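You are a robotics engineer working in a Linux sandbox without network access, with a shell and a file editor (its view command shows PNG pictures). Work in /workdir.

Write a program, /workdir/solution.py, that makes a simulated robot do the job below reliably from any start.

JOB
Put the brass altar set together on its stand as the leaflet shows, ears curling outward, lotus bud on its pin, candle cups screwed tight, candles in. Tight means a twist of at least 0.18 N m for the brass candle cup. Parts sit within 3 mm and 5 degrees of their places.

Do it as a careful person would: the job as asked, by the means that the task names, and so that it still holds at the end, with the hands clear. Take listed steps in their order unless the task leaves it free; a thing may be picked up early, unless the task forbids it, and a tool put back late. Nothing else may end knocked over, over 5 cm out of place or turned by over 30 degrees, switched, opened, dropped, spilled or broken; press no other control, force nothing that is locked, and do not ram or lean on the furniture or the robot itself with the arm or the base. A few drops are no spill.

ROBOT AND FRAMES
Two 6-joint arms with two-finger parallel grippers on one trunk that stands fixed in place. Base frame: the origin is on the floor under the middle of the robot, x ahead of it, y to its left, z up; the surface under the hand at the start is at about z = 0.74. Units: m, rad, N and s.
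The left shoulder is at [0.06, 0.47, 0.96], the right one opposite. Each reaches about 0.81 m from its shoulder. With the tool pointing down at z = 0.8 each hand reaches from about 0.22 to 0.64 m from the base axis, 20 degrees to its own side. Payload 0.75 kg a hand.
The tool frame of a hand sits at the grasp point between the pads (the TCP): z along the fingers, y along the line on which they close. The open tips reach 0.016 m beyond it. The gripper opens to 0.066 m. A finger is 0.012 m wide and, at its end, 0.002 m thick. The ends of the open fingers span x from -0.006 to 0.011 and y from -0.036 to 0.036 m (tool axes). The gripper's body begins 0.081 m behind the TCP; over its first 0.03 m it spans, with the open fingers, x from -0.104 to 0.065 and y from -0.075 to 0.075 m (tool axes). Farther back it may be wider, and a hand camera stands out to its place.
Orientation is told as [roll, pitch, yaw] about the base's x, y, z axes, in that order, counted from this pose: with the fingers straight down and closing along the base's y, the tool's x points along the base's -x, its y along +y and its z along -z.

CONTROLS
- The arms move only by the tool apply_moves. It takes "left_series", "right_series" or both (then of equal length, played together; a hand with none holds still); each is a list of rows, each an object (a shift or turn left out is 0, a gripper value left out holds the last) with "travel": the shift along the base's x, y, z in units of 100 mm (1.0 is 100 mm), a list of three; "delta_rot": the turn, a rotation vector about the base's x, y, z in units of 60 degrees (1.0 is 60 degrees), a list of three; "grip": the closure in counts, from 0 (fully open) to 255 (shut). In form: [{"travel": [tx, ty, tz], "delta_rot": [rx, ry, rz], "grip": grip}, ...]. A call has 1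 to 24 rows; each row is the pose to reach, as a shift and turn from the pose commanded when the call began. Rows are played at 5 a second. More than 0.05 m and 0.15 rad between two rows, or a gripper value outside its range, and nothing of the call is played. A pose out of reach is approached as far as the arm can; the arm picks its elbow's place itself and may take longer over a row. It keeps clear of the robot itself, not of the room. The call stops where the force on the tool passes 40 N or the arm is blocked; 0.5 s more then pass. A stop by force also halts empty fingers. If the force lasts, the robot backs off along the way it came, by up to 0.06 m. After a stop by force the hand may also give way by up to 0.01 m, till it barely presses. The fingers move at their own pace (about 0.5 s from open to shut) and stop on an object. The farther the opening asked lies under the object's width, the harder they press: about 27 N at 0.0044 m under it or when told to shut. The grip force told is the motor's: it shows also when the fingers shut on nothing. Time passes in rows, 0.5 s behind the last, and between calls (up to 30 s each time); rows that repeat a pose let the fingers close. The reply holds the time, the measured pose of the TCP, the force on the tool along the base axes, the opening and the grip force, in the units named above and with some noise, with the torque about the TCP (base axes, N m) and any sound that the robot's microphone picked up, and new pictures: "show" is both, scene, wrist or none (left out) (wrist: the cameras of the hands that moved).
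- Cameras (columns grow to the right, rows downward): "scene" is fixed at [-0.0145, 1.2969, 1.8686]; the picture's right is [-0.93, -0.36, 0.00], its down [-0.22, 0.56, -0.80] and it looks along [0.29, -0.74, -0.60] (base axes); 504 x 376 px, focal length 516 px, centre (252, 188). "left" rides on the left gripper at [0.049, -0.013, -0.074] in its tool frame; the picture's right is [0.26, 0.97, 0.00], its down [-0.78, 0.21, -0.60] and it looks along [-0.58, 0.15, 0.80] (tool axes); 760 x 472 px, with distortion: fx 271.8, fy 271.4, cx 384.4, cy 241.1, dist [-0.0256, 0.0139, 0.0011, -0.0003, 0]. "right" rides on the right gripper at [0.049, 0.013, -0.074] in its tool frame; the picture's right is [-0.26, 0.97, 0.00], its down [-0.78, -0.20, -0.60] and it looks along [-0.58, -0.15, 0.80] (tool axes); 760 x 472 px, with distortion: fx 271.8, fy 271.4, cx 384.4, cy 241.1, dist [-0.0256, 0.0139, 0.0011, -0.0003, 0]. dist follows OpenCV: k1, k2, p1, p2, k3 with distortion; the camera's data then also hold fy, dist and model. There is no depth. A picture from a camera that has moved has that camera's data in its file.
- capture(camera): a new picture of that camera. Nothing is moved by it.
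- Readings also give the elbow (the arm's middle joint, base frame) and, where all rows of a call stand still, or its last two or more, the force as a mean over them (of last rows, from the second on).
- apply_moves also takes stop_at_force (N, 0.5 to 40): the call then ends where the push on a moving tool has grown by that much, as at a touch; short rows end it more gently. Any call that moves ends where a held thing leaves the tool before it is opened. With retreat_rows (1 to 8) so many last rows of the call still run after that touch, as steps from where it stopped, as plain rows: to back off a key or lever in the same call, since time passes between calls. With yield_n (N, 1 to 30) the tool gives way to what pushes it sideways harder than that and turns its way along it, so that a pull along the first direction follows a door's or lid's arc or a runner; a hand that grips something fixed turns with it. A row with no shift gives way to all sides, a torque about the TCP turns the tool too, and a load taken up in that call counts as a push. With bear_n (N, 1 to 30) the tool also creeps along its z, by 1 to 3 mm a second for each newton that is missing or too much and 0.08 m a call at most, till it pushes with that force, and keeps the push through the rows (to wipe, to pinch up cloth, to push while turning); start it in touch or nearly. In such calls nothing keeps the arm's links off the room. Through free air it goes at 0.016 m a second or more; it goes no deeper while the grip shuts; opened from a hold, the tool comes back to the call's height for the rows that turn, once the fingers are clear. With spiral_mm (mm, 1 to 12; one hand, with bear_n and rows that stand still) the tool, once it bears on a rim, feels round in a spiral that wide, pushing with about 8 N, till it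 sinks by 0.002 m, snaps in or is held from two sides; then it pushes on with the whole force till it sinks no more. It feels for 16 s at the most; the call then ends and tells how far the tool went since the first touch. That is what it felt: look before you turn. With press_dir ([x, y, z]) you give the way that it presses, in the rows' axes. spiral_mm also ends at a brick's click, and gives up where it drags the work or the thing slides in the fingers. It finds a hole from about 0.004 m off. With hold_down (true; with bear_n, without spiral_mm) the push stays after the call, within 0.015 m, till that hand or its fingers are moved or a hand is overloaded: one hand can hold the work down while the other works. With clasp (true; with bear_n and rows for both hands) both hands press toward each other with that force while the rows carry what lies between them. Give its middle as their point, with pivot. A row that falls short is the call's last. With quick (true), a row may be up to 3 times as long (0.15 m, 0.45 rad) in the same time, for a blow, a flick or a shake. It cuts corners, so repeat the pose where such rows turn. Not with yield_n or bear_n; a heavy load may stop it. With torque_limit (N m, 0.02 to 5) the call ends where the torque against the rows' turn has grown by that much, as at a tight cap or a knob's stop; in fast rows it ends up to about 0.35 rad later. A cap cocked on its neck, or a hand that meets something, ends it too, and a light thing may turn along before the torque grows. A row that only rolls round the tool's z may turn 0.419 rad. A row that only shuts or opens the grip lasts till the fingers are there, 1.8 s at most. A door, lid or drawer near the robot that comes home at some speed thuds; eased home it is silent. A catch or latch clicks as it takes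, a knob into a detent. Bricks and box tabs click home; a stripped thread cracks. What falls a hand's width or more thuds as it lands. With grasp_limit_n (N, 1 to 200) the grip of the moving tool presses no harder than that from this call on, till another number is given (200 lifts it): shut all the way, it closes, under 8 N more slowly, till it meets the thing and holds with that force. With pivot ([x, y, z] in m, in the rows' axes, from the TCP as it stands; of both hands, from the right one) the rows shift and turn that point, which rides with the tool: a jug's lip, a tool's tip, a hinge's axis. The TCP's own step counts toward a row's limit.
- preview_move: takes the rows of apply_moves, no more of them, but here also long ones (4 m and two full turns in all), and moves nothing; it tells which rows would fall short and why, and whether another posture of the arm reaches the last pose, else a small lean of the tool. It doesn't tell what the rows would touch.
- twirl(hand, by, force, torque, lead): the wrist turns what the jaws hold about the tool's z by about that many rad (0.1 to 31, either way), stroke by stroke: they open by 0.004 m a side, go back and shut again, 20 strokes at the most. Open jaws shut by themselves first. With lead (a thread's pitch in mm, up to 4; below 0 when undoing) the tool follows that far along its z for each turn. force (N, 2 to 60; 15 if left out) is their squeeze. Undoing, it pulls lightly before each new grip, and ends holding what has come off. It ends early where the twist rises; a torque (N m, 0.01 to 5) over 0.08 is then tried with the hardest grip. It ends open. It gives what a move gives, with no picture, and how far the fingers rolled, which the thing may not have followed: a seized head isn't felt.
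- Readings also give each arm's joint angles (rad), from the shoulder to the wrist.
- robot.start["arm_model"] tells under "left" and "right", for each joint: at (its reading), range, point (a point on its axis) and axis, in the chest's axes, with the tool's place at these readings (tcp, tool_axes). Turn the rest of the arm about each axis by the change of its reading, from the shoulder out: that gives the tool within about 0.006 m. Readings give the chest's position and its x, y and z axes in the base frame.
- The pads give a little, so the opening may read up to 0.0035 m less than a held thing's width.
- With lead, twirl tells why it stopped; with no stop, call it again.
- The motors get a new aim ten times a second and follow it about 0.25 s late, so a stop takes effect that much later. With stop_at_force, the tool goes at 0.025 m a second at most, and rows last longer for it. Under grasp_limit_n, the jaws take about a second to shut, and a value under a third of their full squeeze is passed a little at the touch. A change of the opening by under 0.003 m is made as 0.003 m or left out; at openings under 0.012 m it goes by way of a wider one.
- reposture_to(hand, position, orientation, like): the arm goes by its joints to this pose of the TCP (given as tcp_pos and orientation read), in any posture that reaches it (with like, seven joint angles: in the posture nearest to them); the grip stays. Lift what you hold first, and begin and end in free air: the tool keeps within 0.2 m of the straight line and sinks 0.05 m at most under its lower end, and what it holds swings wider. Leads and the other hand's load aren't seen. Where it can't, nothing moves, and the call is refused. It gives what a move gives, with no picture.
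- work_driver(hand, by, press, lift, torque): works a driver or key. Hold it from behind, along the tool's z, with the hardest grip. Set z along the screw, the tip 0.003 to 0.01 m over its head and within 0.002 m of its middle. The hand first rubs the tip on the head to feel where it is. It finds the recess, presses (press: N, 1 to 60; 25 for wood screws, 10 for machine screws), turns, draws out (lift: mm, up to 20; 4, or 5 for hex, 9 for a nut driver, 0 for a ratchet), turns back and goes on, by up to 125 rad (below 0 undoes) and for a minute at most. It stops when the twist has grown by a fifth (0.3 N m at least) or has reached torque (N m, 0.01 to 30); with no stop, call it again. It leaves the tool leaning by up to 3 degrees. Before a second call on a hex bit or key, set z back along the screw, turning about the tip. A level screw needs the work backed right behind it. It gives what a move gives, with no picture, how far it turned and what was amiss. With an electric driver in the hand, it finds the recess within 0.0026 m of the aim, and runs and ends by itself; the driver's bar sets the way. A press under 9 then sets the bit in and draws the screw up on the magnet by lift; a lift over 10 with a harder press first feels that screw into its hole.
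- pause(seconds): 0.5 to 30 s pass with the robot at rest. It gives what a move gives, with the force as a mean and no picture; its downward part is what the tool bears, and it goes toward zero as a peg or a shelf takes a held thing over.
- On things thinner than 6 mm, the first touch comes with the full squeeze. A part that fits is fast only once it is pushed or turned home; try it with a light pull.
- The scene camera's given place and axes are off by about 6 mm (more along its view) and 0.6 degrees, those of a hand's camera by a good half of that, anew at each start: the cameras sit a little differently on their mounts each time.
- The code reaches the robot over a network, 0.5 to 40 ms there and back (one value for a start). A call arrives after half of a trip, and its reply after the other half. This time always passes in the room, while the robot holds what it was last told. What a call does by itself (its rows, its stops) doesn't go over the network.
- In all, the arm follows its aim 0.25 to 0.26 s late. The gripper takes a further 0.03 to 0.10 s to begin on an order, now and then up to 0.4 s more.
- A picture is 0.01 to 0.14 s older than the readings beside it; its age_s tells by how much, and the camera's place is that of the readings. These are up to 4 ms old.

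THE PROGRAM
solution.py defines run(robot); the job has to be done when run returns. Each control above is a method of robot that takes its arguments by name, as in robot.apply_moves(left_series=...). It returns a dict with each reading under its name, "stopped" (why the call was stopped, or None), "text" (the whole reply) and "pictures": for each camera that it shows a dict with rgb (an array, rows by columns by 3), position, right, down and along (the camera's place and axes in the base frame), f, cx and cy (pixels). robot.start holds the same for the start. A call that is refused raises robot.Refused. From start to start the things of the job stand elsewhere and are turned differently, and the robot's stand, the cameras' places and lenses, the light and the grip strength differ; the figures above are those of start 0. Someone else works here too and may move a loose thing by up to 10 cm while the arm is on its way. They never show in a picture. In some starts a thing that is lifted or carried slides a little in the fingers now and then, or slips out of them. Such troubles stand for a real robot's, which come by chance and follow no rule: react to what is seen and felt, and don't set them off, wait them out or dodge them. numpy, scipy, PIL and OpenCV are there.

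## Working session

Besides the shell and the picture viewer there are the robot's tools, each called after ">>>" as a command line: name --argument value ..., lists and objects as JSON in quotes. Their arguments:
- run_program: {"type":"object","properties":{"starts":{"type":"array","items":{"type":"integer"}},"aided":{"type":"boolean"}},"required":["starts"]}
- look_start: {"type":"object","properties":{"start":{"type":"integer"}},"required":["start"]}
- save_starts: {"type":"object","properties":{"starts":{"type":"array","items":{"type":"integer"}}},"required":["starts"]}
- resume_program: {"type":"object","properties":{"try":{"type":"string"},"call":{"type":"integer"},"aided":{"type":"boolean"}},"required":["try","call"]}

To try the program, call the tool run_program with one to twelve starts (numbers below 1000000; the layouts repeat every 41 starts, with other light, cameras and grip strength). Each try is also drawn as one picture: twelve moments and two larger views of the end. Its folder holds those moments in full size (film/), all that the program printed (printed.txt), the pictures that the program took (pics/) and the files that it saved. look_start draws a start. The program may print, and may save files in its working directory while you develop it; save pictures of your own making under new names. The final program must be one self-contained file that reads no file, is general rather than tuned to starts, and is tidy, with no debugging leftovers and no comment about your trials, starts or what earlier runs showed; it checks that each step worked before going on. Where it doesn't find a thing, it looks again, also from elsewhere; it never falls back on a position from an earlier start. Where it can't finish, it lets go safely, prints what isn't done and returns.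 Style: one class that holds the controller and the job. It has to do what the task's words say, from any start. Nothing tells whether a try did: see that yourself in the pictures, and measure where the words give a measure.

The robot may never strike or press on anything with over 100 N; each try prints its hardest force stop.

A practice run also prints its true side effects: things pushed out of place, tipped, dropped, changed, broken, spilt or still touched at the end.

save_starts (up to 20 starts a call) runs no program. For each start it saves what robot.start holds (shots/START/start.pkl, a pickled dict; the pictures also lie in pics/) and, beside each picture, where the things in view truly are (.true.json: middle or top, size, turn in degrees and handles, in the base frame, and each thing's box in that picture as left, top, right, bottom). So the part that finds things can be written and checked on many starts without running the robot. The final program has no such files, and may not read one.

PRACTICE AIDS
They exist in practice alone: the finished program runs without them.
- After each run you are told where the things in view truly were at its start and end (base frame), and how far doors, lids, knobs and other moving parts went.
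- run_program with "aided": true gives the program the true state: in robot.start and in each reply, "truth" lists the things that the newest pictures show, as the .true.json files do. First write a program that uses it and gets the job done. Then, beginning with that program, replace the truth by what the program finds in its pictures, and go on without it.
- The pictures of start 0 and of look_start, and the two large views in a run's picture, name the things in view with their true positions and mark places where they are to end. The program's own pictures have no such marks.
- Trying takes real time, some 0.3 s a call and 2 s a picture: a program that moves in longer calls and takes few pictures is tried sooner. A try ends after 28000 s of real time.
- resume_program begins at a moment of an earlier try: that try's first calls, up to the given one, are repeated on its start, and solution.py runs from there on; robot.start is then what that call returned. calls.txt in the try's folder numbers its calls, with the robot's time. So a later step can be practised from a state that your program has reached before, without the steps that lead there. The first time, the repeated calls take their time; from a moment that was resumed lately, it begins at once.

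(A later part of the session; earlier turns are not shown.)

```bash
cd /workdir && cat src/e_estimate.py src/f_find.py
```

```text
# ---------------------------------------------------------------- the job

def place_of(member):
    """The pose in the base frame of a member whose own pose is told in its parent's frame."""
    return member.local if member.parent is None else place_of(member.parent) @ member.local


def doubt(across, up=0.1, lean=0.1, yaw=0.1):
    """Standard deviations of a pose, from mm and degrees."""
    return np.array([across * MM, across * MM, up * MM, lean * DEG, lean * DEG, yaw * DEG])


class AltarJob:
    """Keeps a joint estimate of the arms' errors and the parts' poses, and assembles the set with it."""

    def __init__(self, robot):
        self.robot, self.shapes, self.reply = robot, make_shapes(), robot.start
        self.grasps = {kind: make_grasps(kind) for kind in ORDER}
        self.members, self.things, self.spread = [], [], np.zeros((0, 0))
        self.arms = [self.enrol_arm(side) for side in ('left', 'right')]
        self.read(robot.start)

    # ------------------------------------------------------------ the estimate

    def enrol(self, doubts, **fields):
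        first = len(self.spread)
        self.spread = block_diag(self.spread, np.diag(doubts ** 2))
        self.members.append(Record(slot=slice(first, len(self.spread)), **fields))
        return self.members[-1]

    def enrol_arm(self, side):
        start = self.robot.start
        arm = self.enrol(ARM_DOUBT, kind='arm', parent=None, errors=np.zeros(len(ARM_DOUBT)), held=None,
                         lags=LAGS, lag_spread=LAG_DOUBT[:, None] ** 2 * np.eye(2), **vars(make_arm(side, start)))
        arm.q, pose = read_arm(arm, start)
        arm.camera = self.enrol(doubt(3, 3, 0.25, 0.25), kind='camera', parent=arm,
                                local=inv(pose) @ camera_pose(start['pictures'][side]))
        return arm

    def enrol_thing(self, kind, pose, doubts):
        self.things.append(self.enrol(doubts, kind=kind, shape=self.shapes[kind], parent=None, local=pose, done=False,
                                      twist=0.0))
        return self.things[-1]

    def restate(self, thing, pose, doubts, parent=None):
        """Forgets what was known of a thing's pose; the doubts are told in its parent's axes."""
        thing.parent, thing.local = parent, pose if parent is None else inv(place_of(parent)) @ pose
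        self.spread[thing.slot], self.spread[:, thing.slot] = 0, 0
        self.spread[thing.slot, thing.slot] = np.diag(doubts ** 2)

    def locate(self, arm, q):
        """Takes new joint readings; the part of the arm's error that no model explains fades with the distance."""
        kept = np.exp(-norm(q - arm.q))
        slack = np.arange(len(self.spread))[arm.slot][SLACK]
        self.spread[slack] *= kept
        self.spread[:, slack] *= kept
        self.spread[slack, slack] += (1 - kept ** 2) * ARM_DOUBT[SLACK] ** 2
        arm.errors[SLACK] *= kept
        arm.q, arm.local = q, true_pose(arm, q)
        changed = np.array([true_pose(arm, q, errors) for errors in arm.errors + 1e-5 * np.eye(len(arm.errors))])
        arm.slopes = gap(changed, arm.local).T / 1e-5

    def motion(self, member, point):
        """The step of a member about a point, in base axes, for a unit step of each unknown."""
        slopes = np.zeros((6, len(self.spread)))
        while member is not None:
            pose = place_of(member)
            own = member.slopes if member.kind == 'arm' else np.kron(np.eye(2), (pose @ inv(member.local))[:3, :3])
            slopes[:, member.slot], member = lever(point - pose[:3, 3]) @ own, member.parent
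        return slopes

    def correct(self, link, spread, step, information):
        """Kalman update with a fitted step of the six combinations of unknowns in `link`."""
        gain = self.spread @ link.T
        change = gain @ np.linalg.solve(spread, step)
        self.spread -= gain @ np.linalg.solve(np.eye(6) + information @ spread, information) @ gain.T
        for member in self.members:
            if member.kind == 'arm':
                member.errors += change[member.slot]
                member.local = true_pose(member, member.q)
            else:
                member.local = nudged(member.local, change[member.slot])

    def take_view(self, arm):
        """The arm's newest picture, without the fingers' part of it."""
        view = make_view(self.reply['pictures'][arm.side])
        view.arm, view.q, view.opening = arm, arm.q, arm.opening
        self.mask_fingers(view)
        return view

    def mask_fingers(self, view):
        view.pose = place_of(view.arm.camera)
        covered = silhouette(view, [solid * MM for solid in finger_solids(view.opening)], view.arm.local)
        view.free = cv2.erode(1 - covered, np.ones((7, 7)), borderValue=0).astype(np.float32)

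    def scenery(self, without=()):
        return [(thing.shape, place_of(thing)) for thing in self.things if thing not in without]

    def observe(self, view, thing, least=0.35):
        """Fits one thing in a view and, if enough of its edges show, corrects the estimate."""
        camera, pose = view.arm.camera, place_of(thing)
        view.pose = place_of(camera)
        link = self.motion(thing, pose[:3, 3]) - self.motion(camera, pose[:3, 3])
        distance = norm(pose[:3, 3] - view.pose[:3, 3])
        error = np.repeat([0.1 * MM + distance / 1000, 0.2 * MM / thing.shape.radius], 3)
        spread = link @ self.spread @ link.T + np.diag(error ** 2)
        found = fit(view, thing.shape, pose, spread, self.scenery([thing]))
        found.taken = found.support > least and found.surprise < 6
        if found.taken:
            self.correct(link, spread, found.step, found.information)
            view.pose = place_of(camera)
        return found

    def calibrate_camera(self, arm, views):
        """Finds the camera's place on the hand from the open fingers, which stand still in its pictures."""
        still = np.percentile([view.rgb for view in views], 80, axis=0)
        view = make_view(dict(self.robot.start['pictures'][arm.side], rgb=still))
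        view.foreground = np.clip((110 - still[..., 1]) / 60, 0, 1).astype(np.float32)
        fingers = make_shape(finger_solids(views[0].opening)[:4], rim_only=True)
        view.arm = arm
        return self.observe(view, self.enrol(doubt(0.1), kind='fingers', shape=fingers, parent=arm, local=frame()))

    # ------------------------------------------------------------ finding things

    def revisit(self, view):
        self.locate(view.arm, view.q)
        view.pose = place_of(view.arm.camera)

    def spot_stand(self, view):
        """The best pose for the stand's board in one view, by foreground on it and table round it, and its score."""
        x, y, yaw = lattice((0.24, 0.02), (0.36, 0.02), (90 * DEG, 10 * DEG)).T
        poses = upright(x + 0.52, y, TABLE, yaw + np.pi / 2)
        inside = np.c_[lattice((168, 42), (48, 48)), np.full(27, 24)] * MM
        around = np.linspace(oblong(208, 88, 12), np.roll(oblong(208, 88, 12), 1, 0), 8, endpoint=False) * MM
        signed = (view.foreground - 0.5) * view.free
        score = (sample(signed, project(view, carry(poses, inside))).mean(1)
                 - sample(signed, project(view, carry(poses, around.reshape(-1, 3)))).mean(1))
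        return score.max(), poses[score.argmax()]

    def find_stand(self, views):
        """Finds the stand and, from how it shows in all views, the errors of both arms."""
        spots = []
        for view in views:
            self.revisit(view)
            self.mask_fingers(view)
            spots.append(self.spot_stand(view))
        order = np.argsort([-score for score, _ in spots])
        self.stand = self.enrol_thing('stand', spots[order[0]][1], doubt(30, yaw=6))
        for i in order:
            self.revisit(views[i])
            self.observe(views[i], self.stand)

    def explain(self, views, things):
        """Takes the things' silhouettes out of what is still to be explained in the views."""
        for view, thing in itertools.product(views, things):
            view.unexplained = view.unexplained * (1 - cv2.dilate(silhouette(view, thing.shape.solids, place_of(thing)), None))

    def candidates(self, views, kind, rests, count):
        """The likeliest poses of a kind of part among its ways to rest on the table, each with its score."""
        shape, maps, peaks, found = self.shapes[kind], {}, [], []
        for rest in rests:
            corners = carry(rest, shape.corners)
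            level = round(corners[(norm(corners[:, :2], axis=1) + 0.02 * corners[:, 2]).argmax(), 2], 2)
            if level not in maps:
                maps[level] = occupancy(views, level)
            answer = cv2.filter2D(maps[level], -1, footprint(shape, rest[:3, :3]))
            top = (answer == cv2.dilate(answer, np.ones((13, 13)))) & (answer > 0.12)
            peaks += [(value, shifted(rest, point)) for value, point in zip(answer[top], GROUND[top])]
        for _, pose in sorted(peaks, key=lambda peak: -peak[0])[:count]:
            near, others = clearest(views, pose[:3, 3]), self.scenery()
            for size in (2.5, 1):
                x, y, yaw = lattice(*[(3 * size * MM, size * MM)] * 2, (3.2 * size * DEG * (len(rests) > 1), 1.6 * size * DEG)).T
                poses = nudged(pose, np.c_[x, y, np.zeros((len(x), 3)), yaw])
                scores = match(near, shape, poses, others)[0]
                pose = poses[scores.argmax()]
            bonus = 0.3 * (bore_shows(near, shape, pose) - 0.5) if kind in THREADED and pose[2, 2] > 0.9 else 0
            found.append(Record(kind=kind, pose=pose, score=scores.max() + bonus))
        return found

    def pick_out(self, views, kinds, found):
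        """Shares the candidates' places out among the wanted kinds; None for one that doesn't show."""
        places = []
        for entry in sorted(found, key=lambda entry: -entry.score):
            middle = carry(entry.pose, self.shapes[entry.kind].middle[None])[0, :2]
            place = next((place for place in places if norm(place['middle'] - middle) < 0.022), None)
            if place is None:
                places.append({'middle': middle, entry.kind: entry})
            else:
                place.setdefault(entry.kind, entry)
        scores = np.array([[place[kind].score if kind in place else 0 for place in places] + [0.4] * len(kinds)
                           for kind in kinds])
        return [places[j][kinds[i]] if j < len(places) else None for i, j in zip(*linear_sum_assignment(-scores))]

    def stock_holder(self, views):
        """Turns the holder's model so that its candles fit, and adds them and any ear that stands in it."""
        holder, near = self.holder, clearest(views, self.holder.local[:3, 3], 9)

        def score(kind, pose):
            x, y = lattice(*[(3 * MM, MM)] * 2).T
            return match(near, self.shapes[kind], shifted(pose, np.c_[x, y, 0 * x]), self.scenery(), (edginess,))[0].max()

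        holes = [upright(x * MM, 0, CANDLE_SEAT * MM) for x in CANDLE_HOLES]
        holder.local = max([holder.local, holder.local @ upright(0, 0, 0, np.pi)],
                           key=lambda pose: sum(score('candle', pose @ hole) for hole in holes))
        stock = [('candle', holder.local @ hole) for hole in holes]
        for x in SLOTS:
            poses = [holder.local @ upright(x * MM, 0, HOLDER_TOP * MM, yaw) for yaw in (0, np.pi)]
            scores = [score('ear', pose) for pose in poses]
            if max(scores) > 0.4:
                stock.append(('ear', poses[np.argmax(scores)]))
        for kind, pose in stock:
            self.restate(self.enrol_thing(kind, pose, doubt(1)), pose, doubt(0.7, 0.3, 1.5, 2), holder)

    def find_parts(self, views):
        """Finds the parts that are still missing, the large ones first; tells which don't show."""
        for view in views:
            self.revisit(view)
            view.unexplained = view.free
        self.explain(views, self.things)
        for group in (['holder'], ['pot', 'lid'], ['bud'] + 2 * [*THREADED, 'cup'], ['ear'] * 2):
            kinds, known = list(group), len(self.things)
            for thing in self.things:
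                if thing.kind in kinds:
                    kinds.remove(thing.kind)
            found = [entry for kind in dict.fromkeys(kinds) for entry in self.candidates(views, kind, rests(kind), 14)]
            for entry in filter(None, self.pick_out(views, kinds, found) if kinds else []):
                thing = self.enrol_thing(entry.kind, entry.pose, doubt(3, yaw=3))
                thing.score = entry.score
                if entry.kind == 'holder':
                    self.holder = thing
                    self.stock_holder(views)
            self.explain(views, self.things[known:])

    def refine(self, views):
        for view in views:
            self.revisit(view)
            for thing in sorted(self.things, key=lambda thing: -thing.shape.radius):
                self.observe(view, thing)

    def map_table(self, views):
        """Notes the table's top, and the leaflet behind the stand and the robot's own front as obstacles."""
        filled = occupancy(views, TABLE)
        labels, stats = cv2.connectedComponentsWithStats((filled < 0.04).astype(np.uint8))[1:3]
        rim = ConvexHull(GROUND[labels == 1 + stats[1:, cv2.CC_STAT_AREA].argmax()][:, :2]).equations
        spots = GROUND[::4, ::4].reshape(-1, 3)
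        self.table = spots[(spots[:, :2] @ rim[:, :2].T + rim[:, 2]).max(1) < -0.045]
        x, y = self.stand.local[:2, 3]
        behind = np.median(filled[:, abs(GROUND[0, :, 1] - y) < 0.18], axis=1) * (GROUND[:, 0, 0] > x + 0.09)
        foot = np.append(GROUND[behind > 0.1, 0, 0], GROUND[-1, 0, 0])[0]
        leaflet = make_shape([block([(50, 240, z), (50, 240, z + 50)], 40 + z / 4) for z in range(0, 300, 50)])
        trunk = make_shape([block([(186, 650, 0), (186, 650, 104)])]
                           + [lathe([(95, 0), (95, 260)], *arm.shoulder[:2] / MM) for arm in self.arms])
        self.fixtures = [(leaflet, upright(foot, y, TABLE)), (trunk, upright(0, 0, TABLE))]
```

```bash
cd /workdir && cat src/g_plan.py src/h_motion.py
```

```text
    # ------------------------------------------------------------ planning

    def obstacles(self, without=()):
        return self.scenery(without) + self.fixtures

    def path_costs(self, arm, paths, openings, obstacles):
        """Costs of straight paths (paths, waypoints) of the tool."""
        key = joints_for(arm, paths[:, paths.shape[1] // 2])
        q = joints_for(arm, paths, key[:, None])
        costs = strain(arm, q)
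        fit = costs < UNFIT
        if fit.any():
            centres, radii = arm_spheres(arm, q[fit], np.broadcast_to(openings, q.shape[:2])[fit])
            gaps = clearances(centres, radii, obstacles, 0.015).min(-1)
            blocked = (gaps < 0.5 * MM).any(0) | ((centres[..., 2] - radii).min((1, 2)) < TABLE)
            costs[fit] = np.where(blocked, UNFIT, costs[fit] + 2 * ((1 - gaps / 0.015) ** 3).sum(0))
        return costs

    def handlings(self, arm, thing, pose, rise, grasps=None):
        """For each grasp, the least cost of taking or leaving the thing at a pose, and the tool's path for it."""
        grasps = grasps or self.grasps[thing.kind]
        tools = pose @ grasps.turns[:, None] @ grasps.poses
        aways = [-tools[..., :3, 2]] + [pose[:3, 2]] * (thing.kind != 'ear')
        paths = np.concatenate([handling_path(tools, away, rise) for away in aways])
        widths = np.tile(grasps.widths, len(paths))[:, None]
        costs = self.path_costs(arm, paths.reshape(-1, 6, 4, 4), np.where(np.arange(6) < 3, open_for(widths), widths),
                                self.obstacles([thing])).reshape(paths.shape[:2])
        costs[len(tools):] += 0.3
        return costs.min(0), paths[costs.argmin(0), np.arange(costs.shape[1])]

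    def seats(self, kind):
        """The places that parts of a kind go to, each on its parent, with the depth to which a part goes in."""
        def mounted(kind):
            return [thing for thing in self.things if thing.kind == kind and thing.done]

        if kind in STACK:
            places = [(self.stand, side * ROD_SPAN, STACK[kind], ROD_TOP - STACK[kind]) for side in (-1, 1)]
        elif kind == 'pot':
            places = [(self.stand, 0, POT_SEAT, PLATE_TOP - POT_SEAT)]
        elif kind == 'ear':
            places = [(pot, side * SOCKET_SPAN, SOCKET_TOP, EAR_PEG) for pot in mounted('pot') for side in (-1, 1)]
        elif kind == 'lid':
            places = [(pot, 0, POT_TOP - LID_RIM, LID_RIM) for pot in mounted('pot')]
        elif kind == 'bud':
            places = [(lid, 0, KNOB_TOP, PIN_TOP - KNOB_TOP) for lid in mounted('lid')]
        else:
            places = [(cup, 0, CUP_TOP - CUP_DEPTH, CUP_DEPTH) for cup in mounted('cup')]
        seats = [Record(parent=parent, local=upright(x * MM, 0, z * MM, np.pi * (x < 0)), depth=depth * MM)
                 for parent, x, z, depth in places]
        return [seat for seat in seats
                if all(norm(gap(place_of(thing), place_of(seat))[:3]) > 0.02 for thing in mounted(kind))]

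    def best_move(self, thing, takes, seat):
        """The cheapest way to bring a thing to a seat in one grasp, given each arm's ways to take it."""
        moves = [Record(cost=UNFIT)]
        for arm, (costs, paths) in takes:
            if costs.min() < UNFIT:
                leave = self.handlings(arm, thing, place_of(seat), seat.depth + HOVER)[0]
                total = costs + leave + self.grasps[thing.kind].dislikes
                i = total.argmin()
                moves.append(Record(cost=total[i], thing=thing, arm=arm, grasp=i, path=paths[i], seat=seat))
        return min(moves, key=lambda move: move.cost)

    def takes(self, thing, pose=None):
        pose = place_of(thing) if pose is None else pose
        return [(arm, self.handlings(arm, thing, pose, LIFT)) for arm in self.arms]

    def free_spots(self, thing):
        """Places on the table with room for the thing, the roomiest and best within reach of both arms first."""
        spots = self.table[(self.table[:, 0] < 0.66) & (abs(self.table[:, 1]) < 0.4)]
        width = norm(thing.shape.corners[:, :2], axis=1).max() if thing.kind != 'ear' else 0.04
        room = clearances(spots[:, None] + (TABLE + 0.015) * UP, np.array([width]), self.obstacles([thing]), 0.05).min(0)
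        reach = np.max([norm(spots[:, :2] - arm.shoulder[:2], axis=1) for arm in self.arms], 0)
        chosen = []
        for i in np.argsort(reach - 2 * room):
            if room[i] > 0.01 and all(norm(spots[i] - spot) > 0.04 for spot in chosen):
                chosen.append(spots[i])
        return chosen

    def best_relay(self, thing, takes, seat):
        """The cheapest way to set a thing down where it can be taken anew and brought to its seat."""
        best, pose = Record(cost=UNFIT), place_of(thing)
        rest = max(rests(thing.kind), key=lambda rest: rest[2, :3] @ pose[2, :3])
        leaves = [self.handlings(arm, thing, place_of(seat), seat.depth + HOVER)[0] + self.grasps[thing.kind].dislikes
                  for arm in self.arms]
        yaws = np.arange(0, 360 // len(self.grasps[thing.kind].turns), 30) * DEG
        for tried, spot in enumerate(self.free_spots(thing)[:40]):
            if best.cost < 3 + tried / 2:
                break
            for yaw in yaws:
                halt = Record(parent=None, local=upright(*spot, yaw) @ rest, depth=0.0)
                ways = self.takes(thing, halt.local)
                onward = min((costs + leave).min() for (_, (costs, _)), leave in zip(ways, leaves))
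                for (arm, (costs, paths)), (_, (there, _)) in zip(takes, ways):
                    total = costs + there + self.grasps[thing.kind].dislikes + onward
                    i = total.argmin()
                    if total[i] < best.cost:
                        best = Record(cost=total[i], thing=thing, arm=arm, grasp=i, path=paths[i], seat=halt)
        return best

    def next_move(self, kind):
        """Shares the loose parts of a kind out among their seats and tells the best move to make now."""
        parts, seats = [thing for thing in self.things if thing.kind == kind and not thing.done], self.seats(kind)
        takes = [self.takes(part) for part in parts]
        moves = [[self.best_move(part, ways, seat) for seat in seats] for part, ways in zip(parts, takes)]
        costs = np.array([[min(move.cost, 30) + 3 * norm(gap(place_of(part), place_of(seat))[:3])
                           for move, seat in zip(row, seats)] for row, part in zip(moves, parts)])
        pairs = sorted(zip(*linear_sum_assignment(costs)), key=lambda pair: costs[pair])
        for i, j in pairs + [(i, j) for i in range(len(parts)) for j in range(len(seats)) if (i, j) not in pairs]:
            move = moves[i][j]
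            if move.cost > RELAY_COST:
                relay = self.best_relay(parts[i], takes[i], seats[j])
                move = relay if relay.cost + RELAY_COST / 2 < move.cost else move
            if move.cost < UNFIT:
                return move
        raise RuntimeError(f'no way found to bring a {kind} to its place')

    def best_stroke(self, cup):
        """The arm, the half angle and the middle tool pose of the best stroke about a cup's axis."""
        grasps, strokes, place = self.grasps['cup'], [], place_of(cup)[:3, 3]
        holds = (grasps.turns[:, None] @ grasps.poses).reshape(-1, 4, 4)
        entries = handling_path(upright(*place) @ holds, -holds[:, :3, 2], 0)[:, :3]
        for arm, half in itertools.product(self.arms, np.array([110, 80, 60, 42, 30]) * DEG):
            sweeps = upright(*place, np.linspace(half, -half, 7)) @ holds[:, None]
            costs = np.max([self.path_costs(arm, paths, open_for(grasps.widths[0]), self.obstacles([cup]))
                            for paths in (entries, sweeps)], 0) + 3 / half + 5 * norm(holds[:, :2, 2], axis=1)
            i = costs.argmin()
            strokes.append(Record(cost=costs[i], cup=cup, arm=arm, half=half, hold=holds[i], path=entries[i]))
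        return min(strokes, key=lambda stroke: stroke.cost)

    def route(self, arm, goal):
        """Joint waypoints to `goal` that keep the hand, and what it holds, clear of everything."""
        def lifted(q, height):
            pose = true_pose(arm, q)
            via = joints_for(arm, shifted(pose, max(height - pose[2, 3], 0) * UP), q)
            via[2] = max(via[2], min(q[2], arm.crank + 25 * DEG))
            return np.clip(via, *(arm.limits + [[0.1], [-0.1]]))

        def room(points):
            q = np.vstack([np.linspace(a, b, int(abs(b - a).max() / (1.5 * DEG)) + 2) for a, b in zip(points, points[1:])])
            centres, radii = arm_spheres(arm, q, np.full(len(q), arm.opening))
            if arm.held:
                shape = arm.held.shape
                centres = np.concatenate([centres, carry(true_pose(arm, q) @ arm.held.local, shape.centres)], 1)
                radii = np.r_[radii, norm(shape.halves[:, 1:], axis=1) + shape.halves[:, 0] - shape.halves[:, 1]]
            gaps = clearances(centres, radii, self.obstacles([arm.held]), 0.04).min(0)
            gaps = np.minimum(gaps, (centres[..., 2] - radii).min(1) - TABLE)
            tips = centres[:, 0]
            wanted = [gaps[i] - 2 * MM + 0.15 * norm(tips - tips[i], axis=1) for i in (0, -1)]
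            return (gaps - np.minimum(np.minimum(*wanted), 0.035)).min()

        best = (-np.inf, [])
        for heights in sorted(itertools.product((0, 0.93, 1.0, 1.08), repeat=2), key=sum):
            points = [arm.q]
            for q in (lifted(arm.q, heights[0]), lifted(goal, heights[1]), goal):
                if abs(q - points[-1]).max() > 2 * DEG or q is goal:
                    points.append(q)
            best = max(best, (room(points), points[1:]), key=lambda entry: entry[0])
            if best[0] >= 0:
                break
        return best[1]

    # ------------------------------------------------------------ moving an arm

    def read(self, reply):
        self.reply = reply
        for arm in self.arms:
            arm.opening = reply[arm.side + '_opening']
            self.locate(arm, read_arm(arm, reply)[0])

    def play(self, arm, aims, grip=None, **options):
        """Sends joint aims as rows; tells whether they all ran."""
        aims = np.reshape(aims, (-1, 6))
        stride = gap(forward(arm, aims), forward(arm, np.vstack([arm.aim, aims[:-1]])))
        counts = np.maximum(norm(stride[:, :3], axis=1) / 0.04, norm(stride[:, 3:], axis=1) / 0.12).astype(int) + 1
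        aims = np.vstack([np.linspace(a, b, n + 1)[1:] for a, b, n in zip([arm.aim, *aims], aims, counts)])
        for part in np.array_split(aims, (len(aims) + 23) // 24):
            rows = [dict(travel=(step[:3] * 10).tolist(), delta_rot=(step[3:] / (60 * DEG)).tolist(),
                         **({} if grip is None else dict(grip=int(grip))))
                    for step in gap(forward(arm, part), forward(arm, arm.aim))]
            self.read(self.robot.apply_moves(**{arm.side + '_series': rows}, **options))
            arm.aim = arm.q + arm.lags[:, 0] if self.reply['stopped'] else part[-1]
            if self.reply['stopped'] or 'out of reach' in self.reply['text']:
                return False
        return True

    def lead(self, arm, path):
        """Aims that lie ahead of a joint path by each joint's friction and sag, and the joints' last senses."""
        sense = np.clip(np.diff(np.vstack([arm.q, path]), axis=0) * len(path) / (0.08 * DEG), -1, 1)
        return np.clip(path + arm.lags[:, 0] + sense * arm.lags[:, 1], *arm.limits), sense[-1]

    def learn_lags(self, arm, miss, sense, moved):
        """Kalman update of each joint's sag and friction from how far it fell short of its goal."""
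        arm.lag_spread += LAG_DOUBT[:, None] ** 2 * np.diag([1, 0.3]) * (0.02 + min(moved, 1))
        rows = np.c_[np.ones(6), sense]
        gain = (arm.lag_spread * rows[:, None]).sum(2)
        total = (gain * rows).sum(1) + LAGS[:, 1] ** 2 * (0.05 + min(moved, 0.5) + 2 * (1 - abs(sense)))
        change = gain * (np.clip(miss, -DEG, DEG) / total)[:, None]
        arm.lags = np.clip(arm.lags + change, LAGS - 2.5 * LAG_DOUBT, LAGS + 2.5 * LAG_DOUBT)
        arm.lag_spread -= gain[:, :, None] * gain[:, None] / total[:, None, None]

    def swing(self, arm, q):
        """Goes to joint readings by the joints."""
        moved, ((aim,), sense) = norm(q - arm.q), self.lead(arm, q[None])
        pose, like = forward(arm, aim), np.zeros(7)
        like[arm.index] = aim * arm.sense
        self.read(self.robot.reposture_to(
            hand=arm.side, position=pose[:3, 3].tolist(), like=like.tolist(),
            orientation=Rotation.from_matrix(pose[:3, :3] @ pointing(0, 0).T).as_euler('xyz').tolist()))
        arm.aim = arm.q + arm.lags[:, 0] if self.reply['stopped'] else aim
        if not self.reply['stopped']:
            self.learn_lags(arm, q - arm.q, sense, moved)

    def follow(self, arm, poses, free=True):
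        """Leads the tool through true poses; where it is free of contact, the joints' lags are learnt."""
        path = joints_for(arm, poses, arm.q)
        moved, (aims, sense) = norm(path[-1] - arm.q), self.lead(arm, path)
        ran = self.play(arm, aims)
        if ran and free:
            self.learn_lags(arm, path[-1] - arm.q, sense, moved)
        return ran

    def glide(self, arm, goal, free=True):
        way = gap(goal, arm.local)
        count = int(max(norm(way[:3]) / 0.01, norm(way[3:]) / 0.08)) + 1
        return self.follow(arm, nudged(arm.local, np.linspace(0, way, count + 1)[1:]), free)

    def settle(self, arm, goal):
        for _ in range(3):
            self.glide(arm, goal)
            if norm(gap(goal, arm.local)[:3]) < 1.2 * MM:
                break

    def travel(self, arm, goal):
        """Goes to joint readings round everything, in swings short enough to stay near the straight line."""
        for q in self.route(arm, goal):
            for via in np.linspace(arm.q, q, int(abs(q - arm.q).max() / (50 * DEG)) + 2)[1:]:
                self.swing(arm, via)

    def make_way(self, arm):
        for other in self.arms:
            if other is not arm and abs(other.q - PARK).max() > 5 * DEG:
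                self.travel(other, PARK)

    def grip(self, arm, opening, squeeze=200):
        self.play(arm, [arm.aim] * 2, grip=255 * (1 - opening / 0.066), grasp_limit_n=squeeze)
        arm.lag_spread[:, 0, 0] += (LAG_DOUBT[:, 0] / 2) ** 2
```

```bash
cd /workdir && cat src/i_work.py dev/overlay.py dev/e10.py dev/lk.py
```

```text
    # ------------------------------------------------------------ looking

    def snap(self, arm):
        self.play(arm, arm.aim, show='wrist')
        return self.take_view(arm)

    def loosen(self, thing, doubts):
        self.spread[thing.slot, thing.slot] += np.diag(doubts ** 2)

    def look(self, arm, target):
        """Corrects the estimate with a new picture; tells whether the target is where it was thought to be."""
        view = self.snap(arm)
        for thing in sorted(self.things, key=lambda thing: (thing is target, -thing.shape.radius)):
            if thing is target or norm(place_of(thing)[:3, 3] - view.pose[:3, 3]) < 0.4:
                found = self.observe(view, thing, 0.27 if thing is target else 0.35)
        return found.taken

    def survey(self):
        """Tours the table with each hand's camera and finds the stand and the parts."""
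        views = [self.take_view(arm) for arm in self.arms]
        self.swing(self.arms[1], PARK)
        for arm in self.arms:
            side = np.sign(arm.shoulder[1])
            for x, y, z, tilt, heading, roll in TOUR:
                axes = pointing(tilt * DEG, -side * heading * DEG, -side * roll * DEG)
                self.swing(arm, inverse(arm, frame((x, side * y, z), axes)))
                views.append(self.snap(arm))
            self.swing(arm, PARK)
        for arm in self.arms:
            self.calibrate_camera(arm, [view for view in views if view.arm is arm])
        self.find_stand(views)
        self.find_parts(views)
        self.refine(views)
        self.map_table(views)
        self.read(self.reply)

    # ------------------------------------------------------------ taking and leaving parts

    def approach(self, arm, thing, path, width):
        """Brings the open fingers round a thing, along a path that is corrected by looking; tells the last pose."""
        self.make_way(arm)
        self.travel(arm, joints_for(arm, path[0], joints_for(arm, path[2])))
        self.grip(arm, open_for(width))
        path = inv(place_of(thing)) @ path
        for waypoint in path[:2]:
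            self.glide(arm, place_of(thing) @ waypoint)
            if not thing.done:
                self.loosen(thing, doubt(1.5, 0, 0, 1.5))
            if not self.look(arm, thing):
                raise RuntimeError(f'a {thing.kind} is not where it was')
        self.glide(arm, place_of(thing) @ shifted(path[2], 0.3 * gap(path[1], path[2])[:3]))
        self.settle(arm, place_of(thing) @ path[2])
        return path[2]

    def pick(self, move):
        arm, thing, grasps = move.arm, move.thing, self.grasps[move.thing.kind]
        width = grasps.widths[move.grasp]
        grasp = self.approach(arm, thing, move.path, width)
        self.grip(arm, 0, grasps.squeezes[move.grasp])
        if arm.opening < 0.4 * width:
            raise RuntimeError(f'the fingers missed a {thing.kind}')
        hold = inv(arm.local) @ place_of(thing)
        hold[1, 3] -= (hold @ grasp)[1, 3]
        self.restate(thing, arm.local @ hold, IN_HAND, arm)
        arm.held, start = thing, arm.local
        for share in (0.4, 1):
            self.glide(arm, shifted(start, share * LIFT * UP), free=share == 1)
        self.check_hold(arm)

    def check_hold(self, arm):
        self.loosen(arm.held, IN_HAND / 2)
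        if not self.look(arm, arm.held):
            raise RuntimeError(f'a {arm.held.kind} has slipped')

    def lower(self, arm, goal, depth):
        """Lowers the held part from just over its seat's mouth until it meets something; tells the height left."""
        height = depth + 3 * MM
        while True:
            sliding = 14 * MM < height < depth - 6 * MM
            height -= 8 * MM if sliding else 3 * MM
            self.glide(arm, goal(height), free=False)
            left = arm.local[2, 3] - goal(0)[2, 3]
            if left - height > (9 if sliding else 5.5) * MM or height < -6 * MM:
                return left

    def put(self, move):
        arm, thing, seat = move.arm, move.thing, move.seat
        held = Record(poses=inv(thing.local)[None], widths=np.array([arm.opening]), turns=self.grasps[thing.kind].turns)
        (cost,), (path,) = self.handlings(arm, thing, place_of(seat), seat.depth + HOVER, held)
        if cost >= UNFIT:
            raise RuntimeError(f'a {thing.kind} sits badly in the fingers')
        rest, away = inv(place_of(seat)) @ path[2] @ thing.local, gap(path[0], path[2])[:3]
        self.travel(arm, joints_for(arm, path[5], joints_for(arm, path[2])))
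        self.check_hold(arm)
        for offset in SEARCH:
            def goal(height):
                return shifted(place_of(seat) @ rest, [*offset, height]) @ inv(thing.local)

            self.glide(arm, goal(seat.depth + 9 * MM))
            self.check_hold(arm)
            self.settle(arm, goal(seat.depth + 3 * MM))
            if self.lower(arm, goal, seat.depth) < np.clip(seat.depth / 2, 3 * MM, 7 * MM):
                break
        else:
            raise RuntimeError(f'a {thing.kind} does not go in')
        self.glide(arm, arm.local, free=False)
        self.let_go(arm, seat.parent, away)
        thing.done, thing.seat = seat.parent is not None, seat
        if thing.done and thing.kind in STACK:
            self.restate(thing, place_of(seat), doubt(0.2, 3 if thing.kind == 'cup' else 0.3, 0.3), seat.parent)

    def let_go(self, arm, parent, away):
        thing, start = arm.held, arm.local
        self.restate(thing, place_of(thing), doubt(1.5, 2, 3, 0.1 if thing.kind in TURNED else 3), parent)
        self.grip(arm, open_for(arm.opening))
        arm.held = None
        for share in (0.45, 1):
            self.glide(arm, shifted(start, share * away))
        return self.look(arm, thing)

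    # ------------------------------------------------------------ screwing

    def wind(self, stroke, start, end):
        """Turns the tool about the cup's axis from one angle of the stroke to another; tells the twist then felt."""
        arm, angles = stroke.arm, np.linspace(start, end, int(abs(end - start) / 0.11) + 2)[1:]
        self.follow(arm, upright(*place_of(stroke.cup)[:3, 3], angles) @ stroke.hold, free=end > start)
        return self.reply[arm.side + '_torque'] @ arm.local[:3, 2] / arm.local[2, 2]

    def screw(self, cup):
        """Runs a cup down its thread stroke by stroke, in small steps once the twist rises, until it is tight."""
        stroke, width = self.best_stroke(cup), self.grasps['cup'].widths[0]
        arm, angle, turned, strained, twists = stroke.arm, 0.0, 0.0, 0.0, [0.04]
        self.approach(arm, cup, stroke.path, width)
        while turned < 7 * 2 * np.pi and cup.twist < 1.5 * TIGHT and (cup.twist < 1.15 * TIGHT or strained < 60 * DEG):
            if turned == 0 or angle < 3 * DEG - stroke.half:
                self.grip(arm, open_for(width))
                self.wind(stroke, angle, stroke.half)
                self.grip(arm, 0)
                angle = stroke.half
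            rising = max(twists[-3:]) - np.median(twists) > 0.07
            step = min((7 if rising else 28) * DEG, angle + stroke.half)
            twists.append(self.wind(stroke, angle, angle - step))
            angle, turned, strained = angle - step, turned + step, (strained + step) * rising
            cup.twist = max(twists[-8:]) - np.median(twists) if turned > 2 * np.pi else 0.0
        self.grip(arm, open_for(width))
        self.wind(stroke, angle, 0)
        self.glide(arm, stroke.path[0])
        self.restate(cup, place_of(cup.seat), doubt(0.2, 1.5, 0.3), self.stand)
        self.look(arm, cup)

import pickle,time,os,traceback
np.set_printoptions(suppress=True,precision=1,linewidth=200)
K6=np.array([1e3]*3+[57.3]*3)
class Logged:
    def __init__(s,robot,first=0):
        s.r=robot; s.start=robot.start; s.Refused=robot.Refused; s.log=[]; s.n=first-1; s.note('start',{},robot.start)
    def note(s,name,kw,o):
        s.n+=1; o['n']=s.n
        d={k:v for k,v in o.items() if k!='pictures'}; d['pictures']={h:{k:v for k,v in p.items() if k!='rgb'} for h,p in o.get('pictures',{}).items()}
        s.log.append((name,kw,d))
        if o.get('stopped') or 'out of reach' in o.get('text',''): print('   !! #%d'%s.n,o.get('stopped'),[l for l in o['text'].split('\n') if 'reach' in l])
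        for l in o.get('text','').split('\n'):
            if 'sound' in l.lower() or 'heard' in l.lower(): print('   ~~ #%d'%s.n,l)
    def __getattr__(s,name):
        def f(**kw):
            try: o=getattr(s.r,name)(**kw)
            except s.Refused as e: s.n+=1; print('   !! refused',e); raise
            s.note(name,kw,o); return o
        return f
    def save(s): pickle.dump(s.log,open('log.pkl','wb'))
def state_of(job):
    d={k:v for k,v in vars(job).items() if k not in('robot','shapes','grasps','reply','views')}
    return d
class Dev(AltarJob):
    verbose=True
    def checkpoint(s,tag=''):
        n=s.robot.n; os.makedirs('ck',exist_ok=True); import gzip
        pickle.dump(state_of(s),gzip.open('ck/%d.pkl'%n,'wb',1)); print('CK #%d t=%.0f'%(n,s.reply['t']),tag)
    def truth_near(s,thing):
        c=carry(place_of(thing),thing.shape.middle[None])[0]
        T=[t for t in s.reply.get('truth',[]) if thing.kind in t['name'] and not(thing.kind=='candle' and 'cup' in t['name'])]
        if not T: return ''
        t=min(T,key=lambda t:norm(t['centre']-c)); return 'true %s z%s tilt %s yaw %s'%(np.array(t['centre'][:2])*1e3,np.array(t.get('foot_top_z',0))*1e3-740,t.get('tilt'),t.get('yaw'))
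    def observe(s,view,thing,*a,**k):
        before=thing.local; f=AltarJob.observe(s,view,thing,*a,**k); s.seen.append((thing,f,before)); return f
    def snap(s,arm):
        s.seen=[]; v=AltarJob.snap(s,arm); s.last=v; return v
    def look(s,arm,target,*a,**k):
        r=AltarJob.look(s,arm,target,*a,**k); T=place_of(target)
        s.looks.append(Record(n=s.robot.n,side=arm.side,pose=s.last.pose,tool=arm.local,opening=arm.opening,things=[(t.kind,place_of(t)) for t in s.things],target=s.things.index(target) if target in s.things else -1))
        f=[f for t,f,b in s.seen if t is target][-1]; st=[f for t,f,b in s.seen if t is s.stand]
        bad=' '.join('%s:%.2f'%(t.kind,f.support) for t,f,b in s.seen if f.count>30 and not f.taken and t is not target)
        print('  look #%d %s sup %.2f n%d sur %.1f step %s | stand %s | at %s lean %.1f'%(s.robot.n,target.kind,f.support,f.count,f.surprise,f.step*K6,'%.2f %.1f'%(st[0].support,st[0].surprise) if st else '',(T[:3,3]-TABLE*UP)*1e3,np.degrees(np.arccos(min(1,T[2,2])))),s.truth_near(target),('bad '+bad) if bad else '')
        return r
    def glide(s,arm,goal,*a,**k):
        r=AltarJob.glide(s,arm,goal,*a,**k)
        if s.verbose: print('    glide #%d z %.1f err %s F %s'%(s.robot.n,goal[2,3]*1e3-740,gap(arm.local,goal)*K6,np.array(s.reply[arm.side+'_contact_force'])),'lags',*['%.2f/%.2f'%tuple(x) for x in np.degrees(arm.lags[1:3])])
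        return r
    def swing(s,arm,q):
        q0=arm.q
        try: AltarJob.swing(s,arm,q)
        except s.robot.Refused: print('   from',np.degrees(q0),'to',np.degrees(q)); raise
        if s.verbose: print('    swing #%d %s q %s miss %s'%(s.robot.n,arm.side,np.degrees(q).round().astype(int),np.degrees(q-arm.q)))
    def grip(s,arm,*a,**k):
        AltarJob.grip(s,arm,*a,**k); print('    grip #%d open %.1f force %.1f'%(s.robot.n,arm.opening*1e3,s.reply[arm.side+'_finger_force']))
    def wind(s,st,a0,angle,**k):
        r=AltarJob.wind(s,st,a0,angle,**k); arm=st.arm
        if arm.opening<.03: print('    wind #%d to %.0f twist %.2f err %s F %s'%(s.robot.n,np.degrees(angle),r,gap(arm.local,upright(*place_of(st.cup)[:3,3],angle)@st.hold)*K6,np.array(s.reply[arm.side+'_contact_force'])))
        return r
    def best_stroke(s,cup):
        st=AltarJob.best_stroke(s,cup); print('STROKE',st.arm.side,'half %.0f tilt %.0f cost %.1f'%(np.degrees(st.half),np.degrees(np.arccos(-st.hold[2,2])),st.cost)); return st
    def pick(s,m):
        T=m.path[2]; print('PICK %s %s at %s cost %.1f tilt %.0f head %.0f -> %s %s'%(m.thing.kind,m.arm.side,place_of(m.thing)[:2,3]*1e3,m.cost,np.degrees(np.arccos(-T[2,2])),np.degrees(np.arctan2(T[1,2],T[0,2])),'relay' if m.seat.parent is None else 'seat',place_of(m.seat)[:2,3]*1e3))
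        return AltarJob.pick(s,m)
def begin(robot,resume=None):
    if resume:
        import gzip
        tag,n=resume; job=Dev.__new__(Dev); vars(job).update(pickle.load(gzip.open('/workdir/runs/%s/ck/%d.pkl'%(tag,n))))
        job.robot=Logged(robot,n); job.shapes=make_shapes(); job.grasps={k:make_grasps(k) for k in ORDER}; job.seen=[]; job.looks=[]
        for t in job.things: t.shape=job.shapes[t.kind]; vars(t).setdefault('twist',0.0)
        job.fixtures[1]=(make_shape([block([(186, 650, 0), (186, 650, 104)])]+[lathe([(95, 0), (95, 260)], *arm.shoulder[:2] / MM) for arm in job.arms]),job.fixtures[1][1])
        job.read(robot.start)
    else:
        Dev.seen=[]; job=Dev(Logged(robot)); job.looks=[]; job.seen=[]
    return job
_state_of=state_of
def state_of(job): return {k:v for k,v in _state_of(job).items() if k not in('seen','looks','last')}
def finish(job):
    job.robot.save(); pickle.dump(job.looks,open('looks.pkl','wb'))
def run(robot):
    job=begin(robot,('014_start1',538))
    try:
        for kind in ORDER[4:]:
            while job.seats(kind):
                job.checkpoint(kind); m=job.next_move(kind); job.pick(m); job.put(m)
                if kind=='cup' and m.thing.done: job.checkpoint('screw'); job.screw(m.thing); print('twist',m.thing.twist)
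        job.checkpoint('end')
    except Exception: traceback.print_exc(file=__import__('sys').stdout)
    finish(job)
"""lk.py TAG [k=zoom] [r=half size px] [c=cols] [raw] n1 n2 ...: crops of looks with the model drawn"""
from lib import *
def looks(tag): return {l.n:l for l in pickle.load(open(run_dir(tag)+'/looks.pkl','rb'))}
def view_of(L,l):
    o=with_rgb([o for n,kw,o in L if o['n']==l.n][0]); v=make_view(o['pictures'][l.side]); v.pose=l.pose; return v
if __name__=='__main__':
    tag=sys.argv[1]; opt=dict(k=3,r=70,c=3); opt.update({a.split('=')[0]:float(a.split('=')[1]) for a in sys.argv[2:] if '=' in a}); ns=[int(a) for a in sys.argv[2:] if a.isdigit()]
    L=load_log(tag); K=looks(tag); S=make_shapes(); ims=[]
    for n in ns:
        l=K[n]; v=view_of(L,l); kind,T=l.things[l.target]; u,w=project(v,carry(T,S[kind].middle[None])+opt.get('dz',0)*MM*UP)[0]; r=opt['r']
        roi=(u-r,w-r,u+r,w+r) if r else None
        if 'raw' in sys.argv or 'both' in sys.argv: ims.append(label(draw(v,[],opt['k'],roi,flip=False),n))
        if 'raw' not in sys.argv: ims.append(label(draw(v,[(S[k],T) for k,T in l.things],opt['k'],roi,flip=False),n))
    save(ims,int(opt['c']))
```

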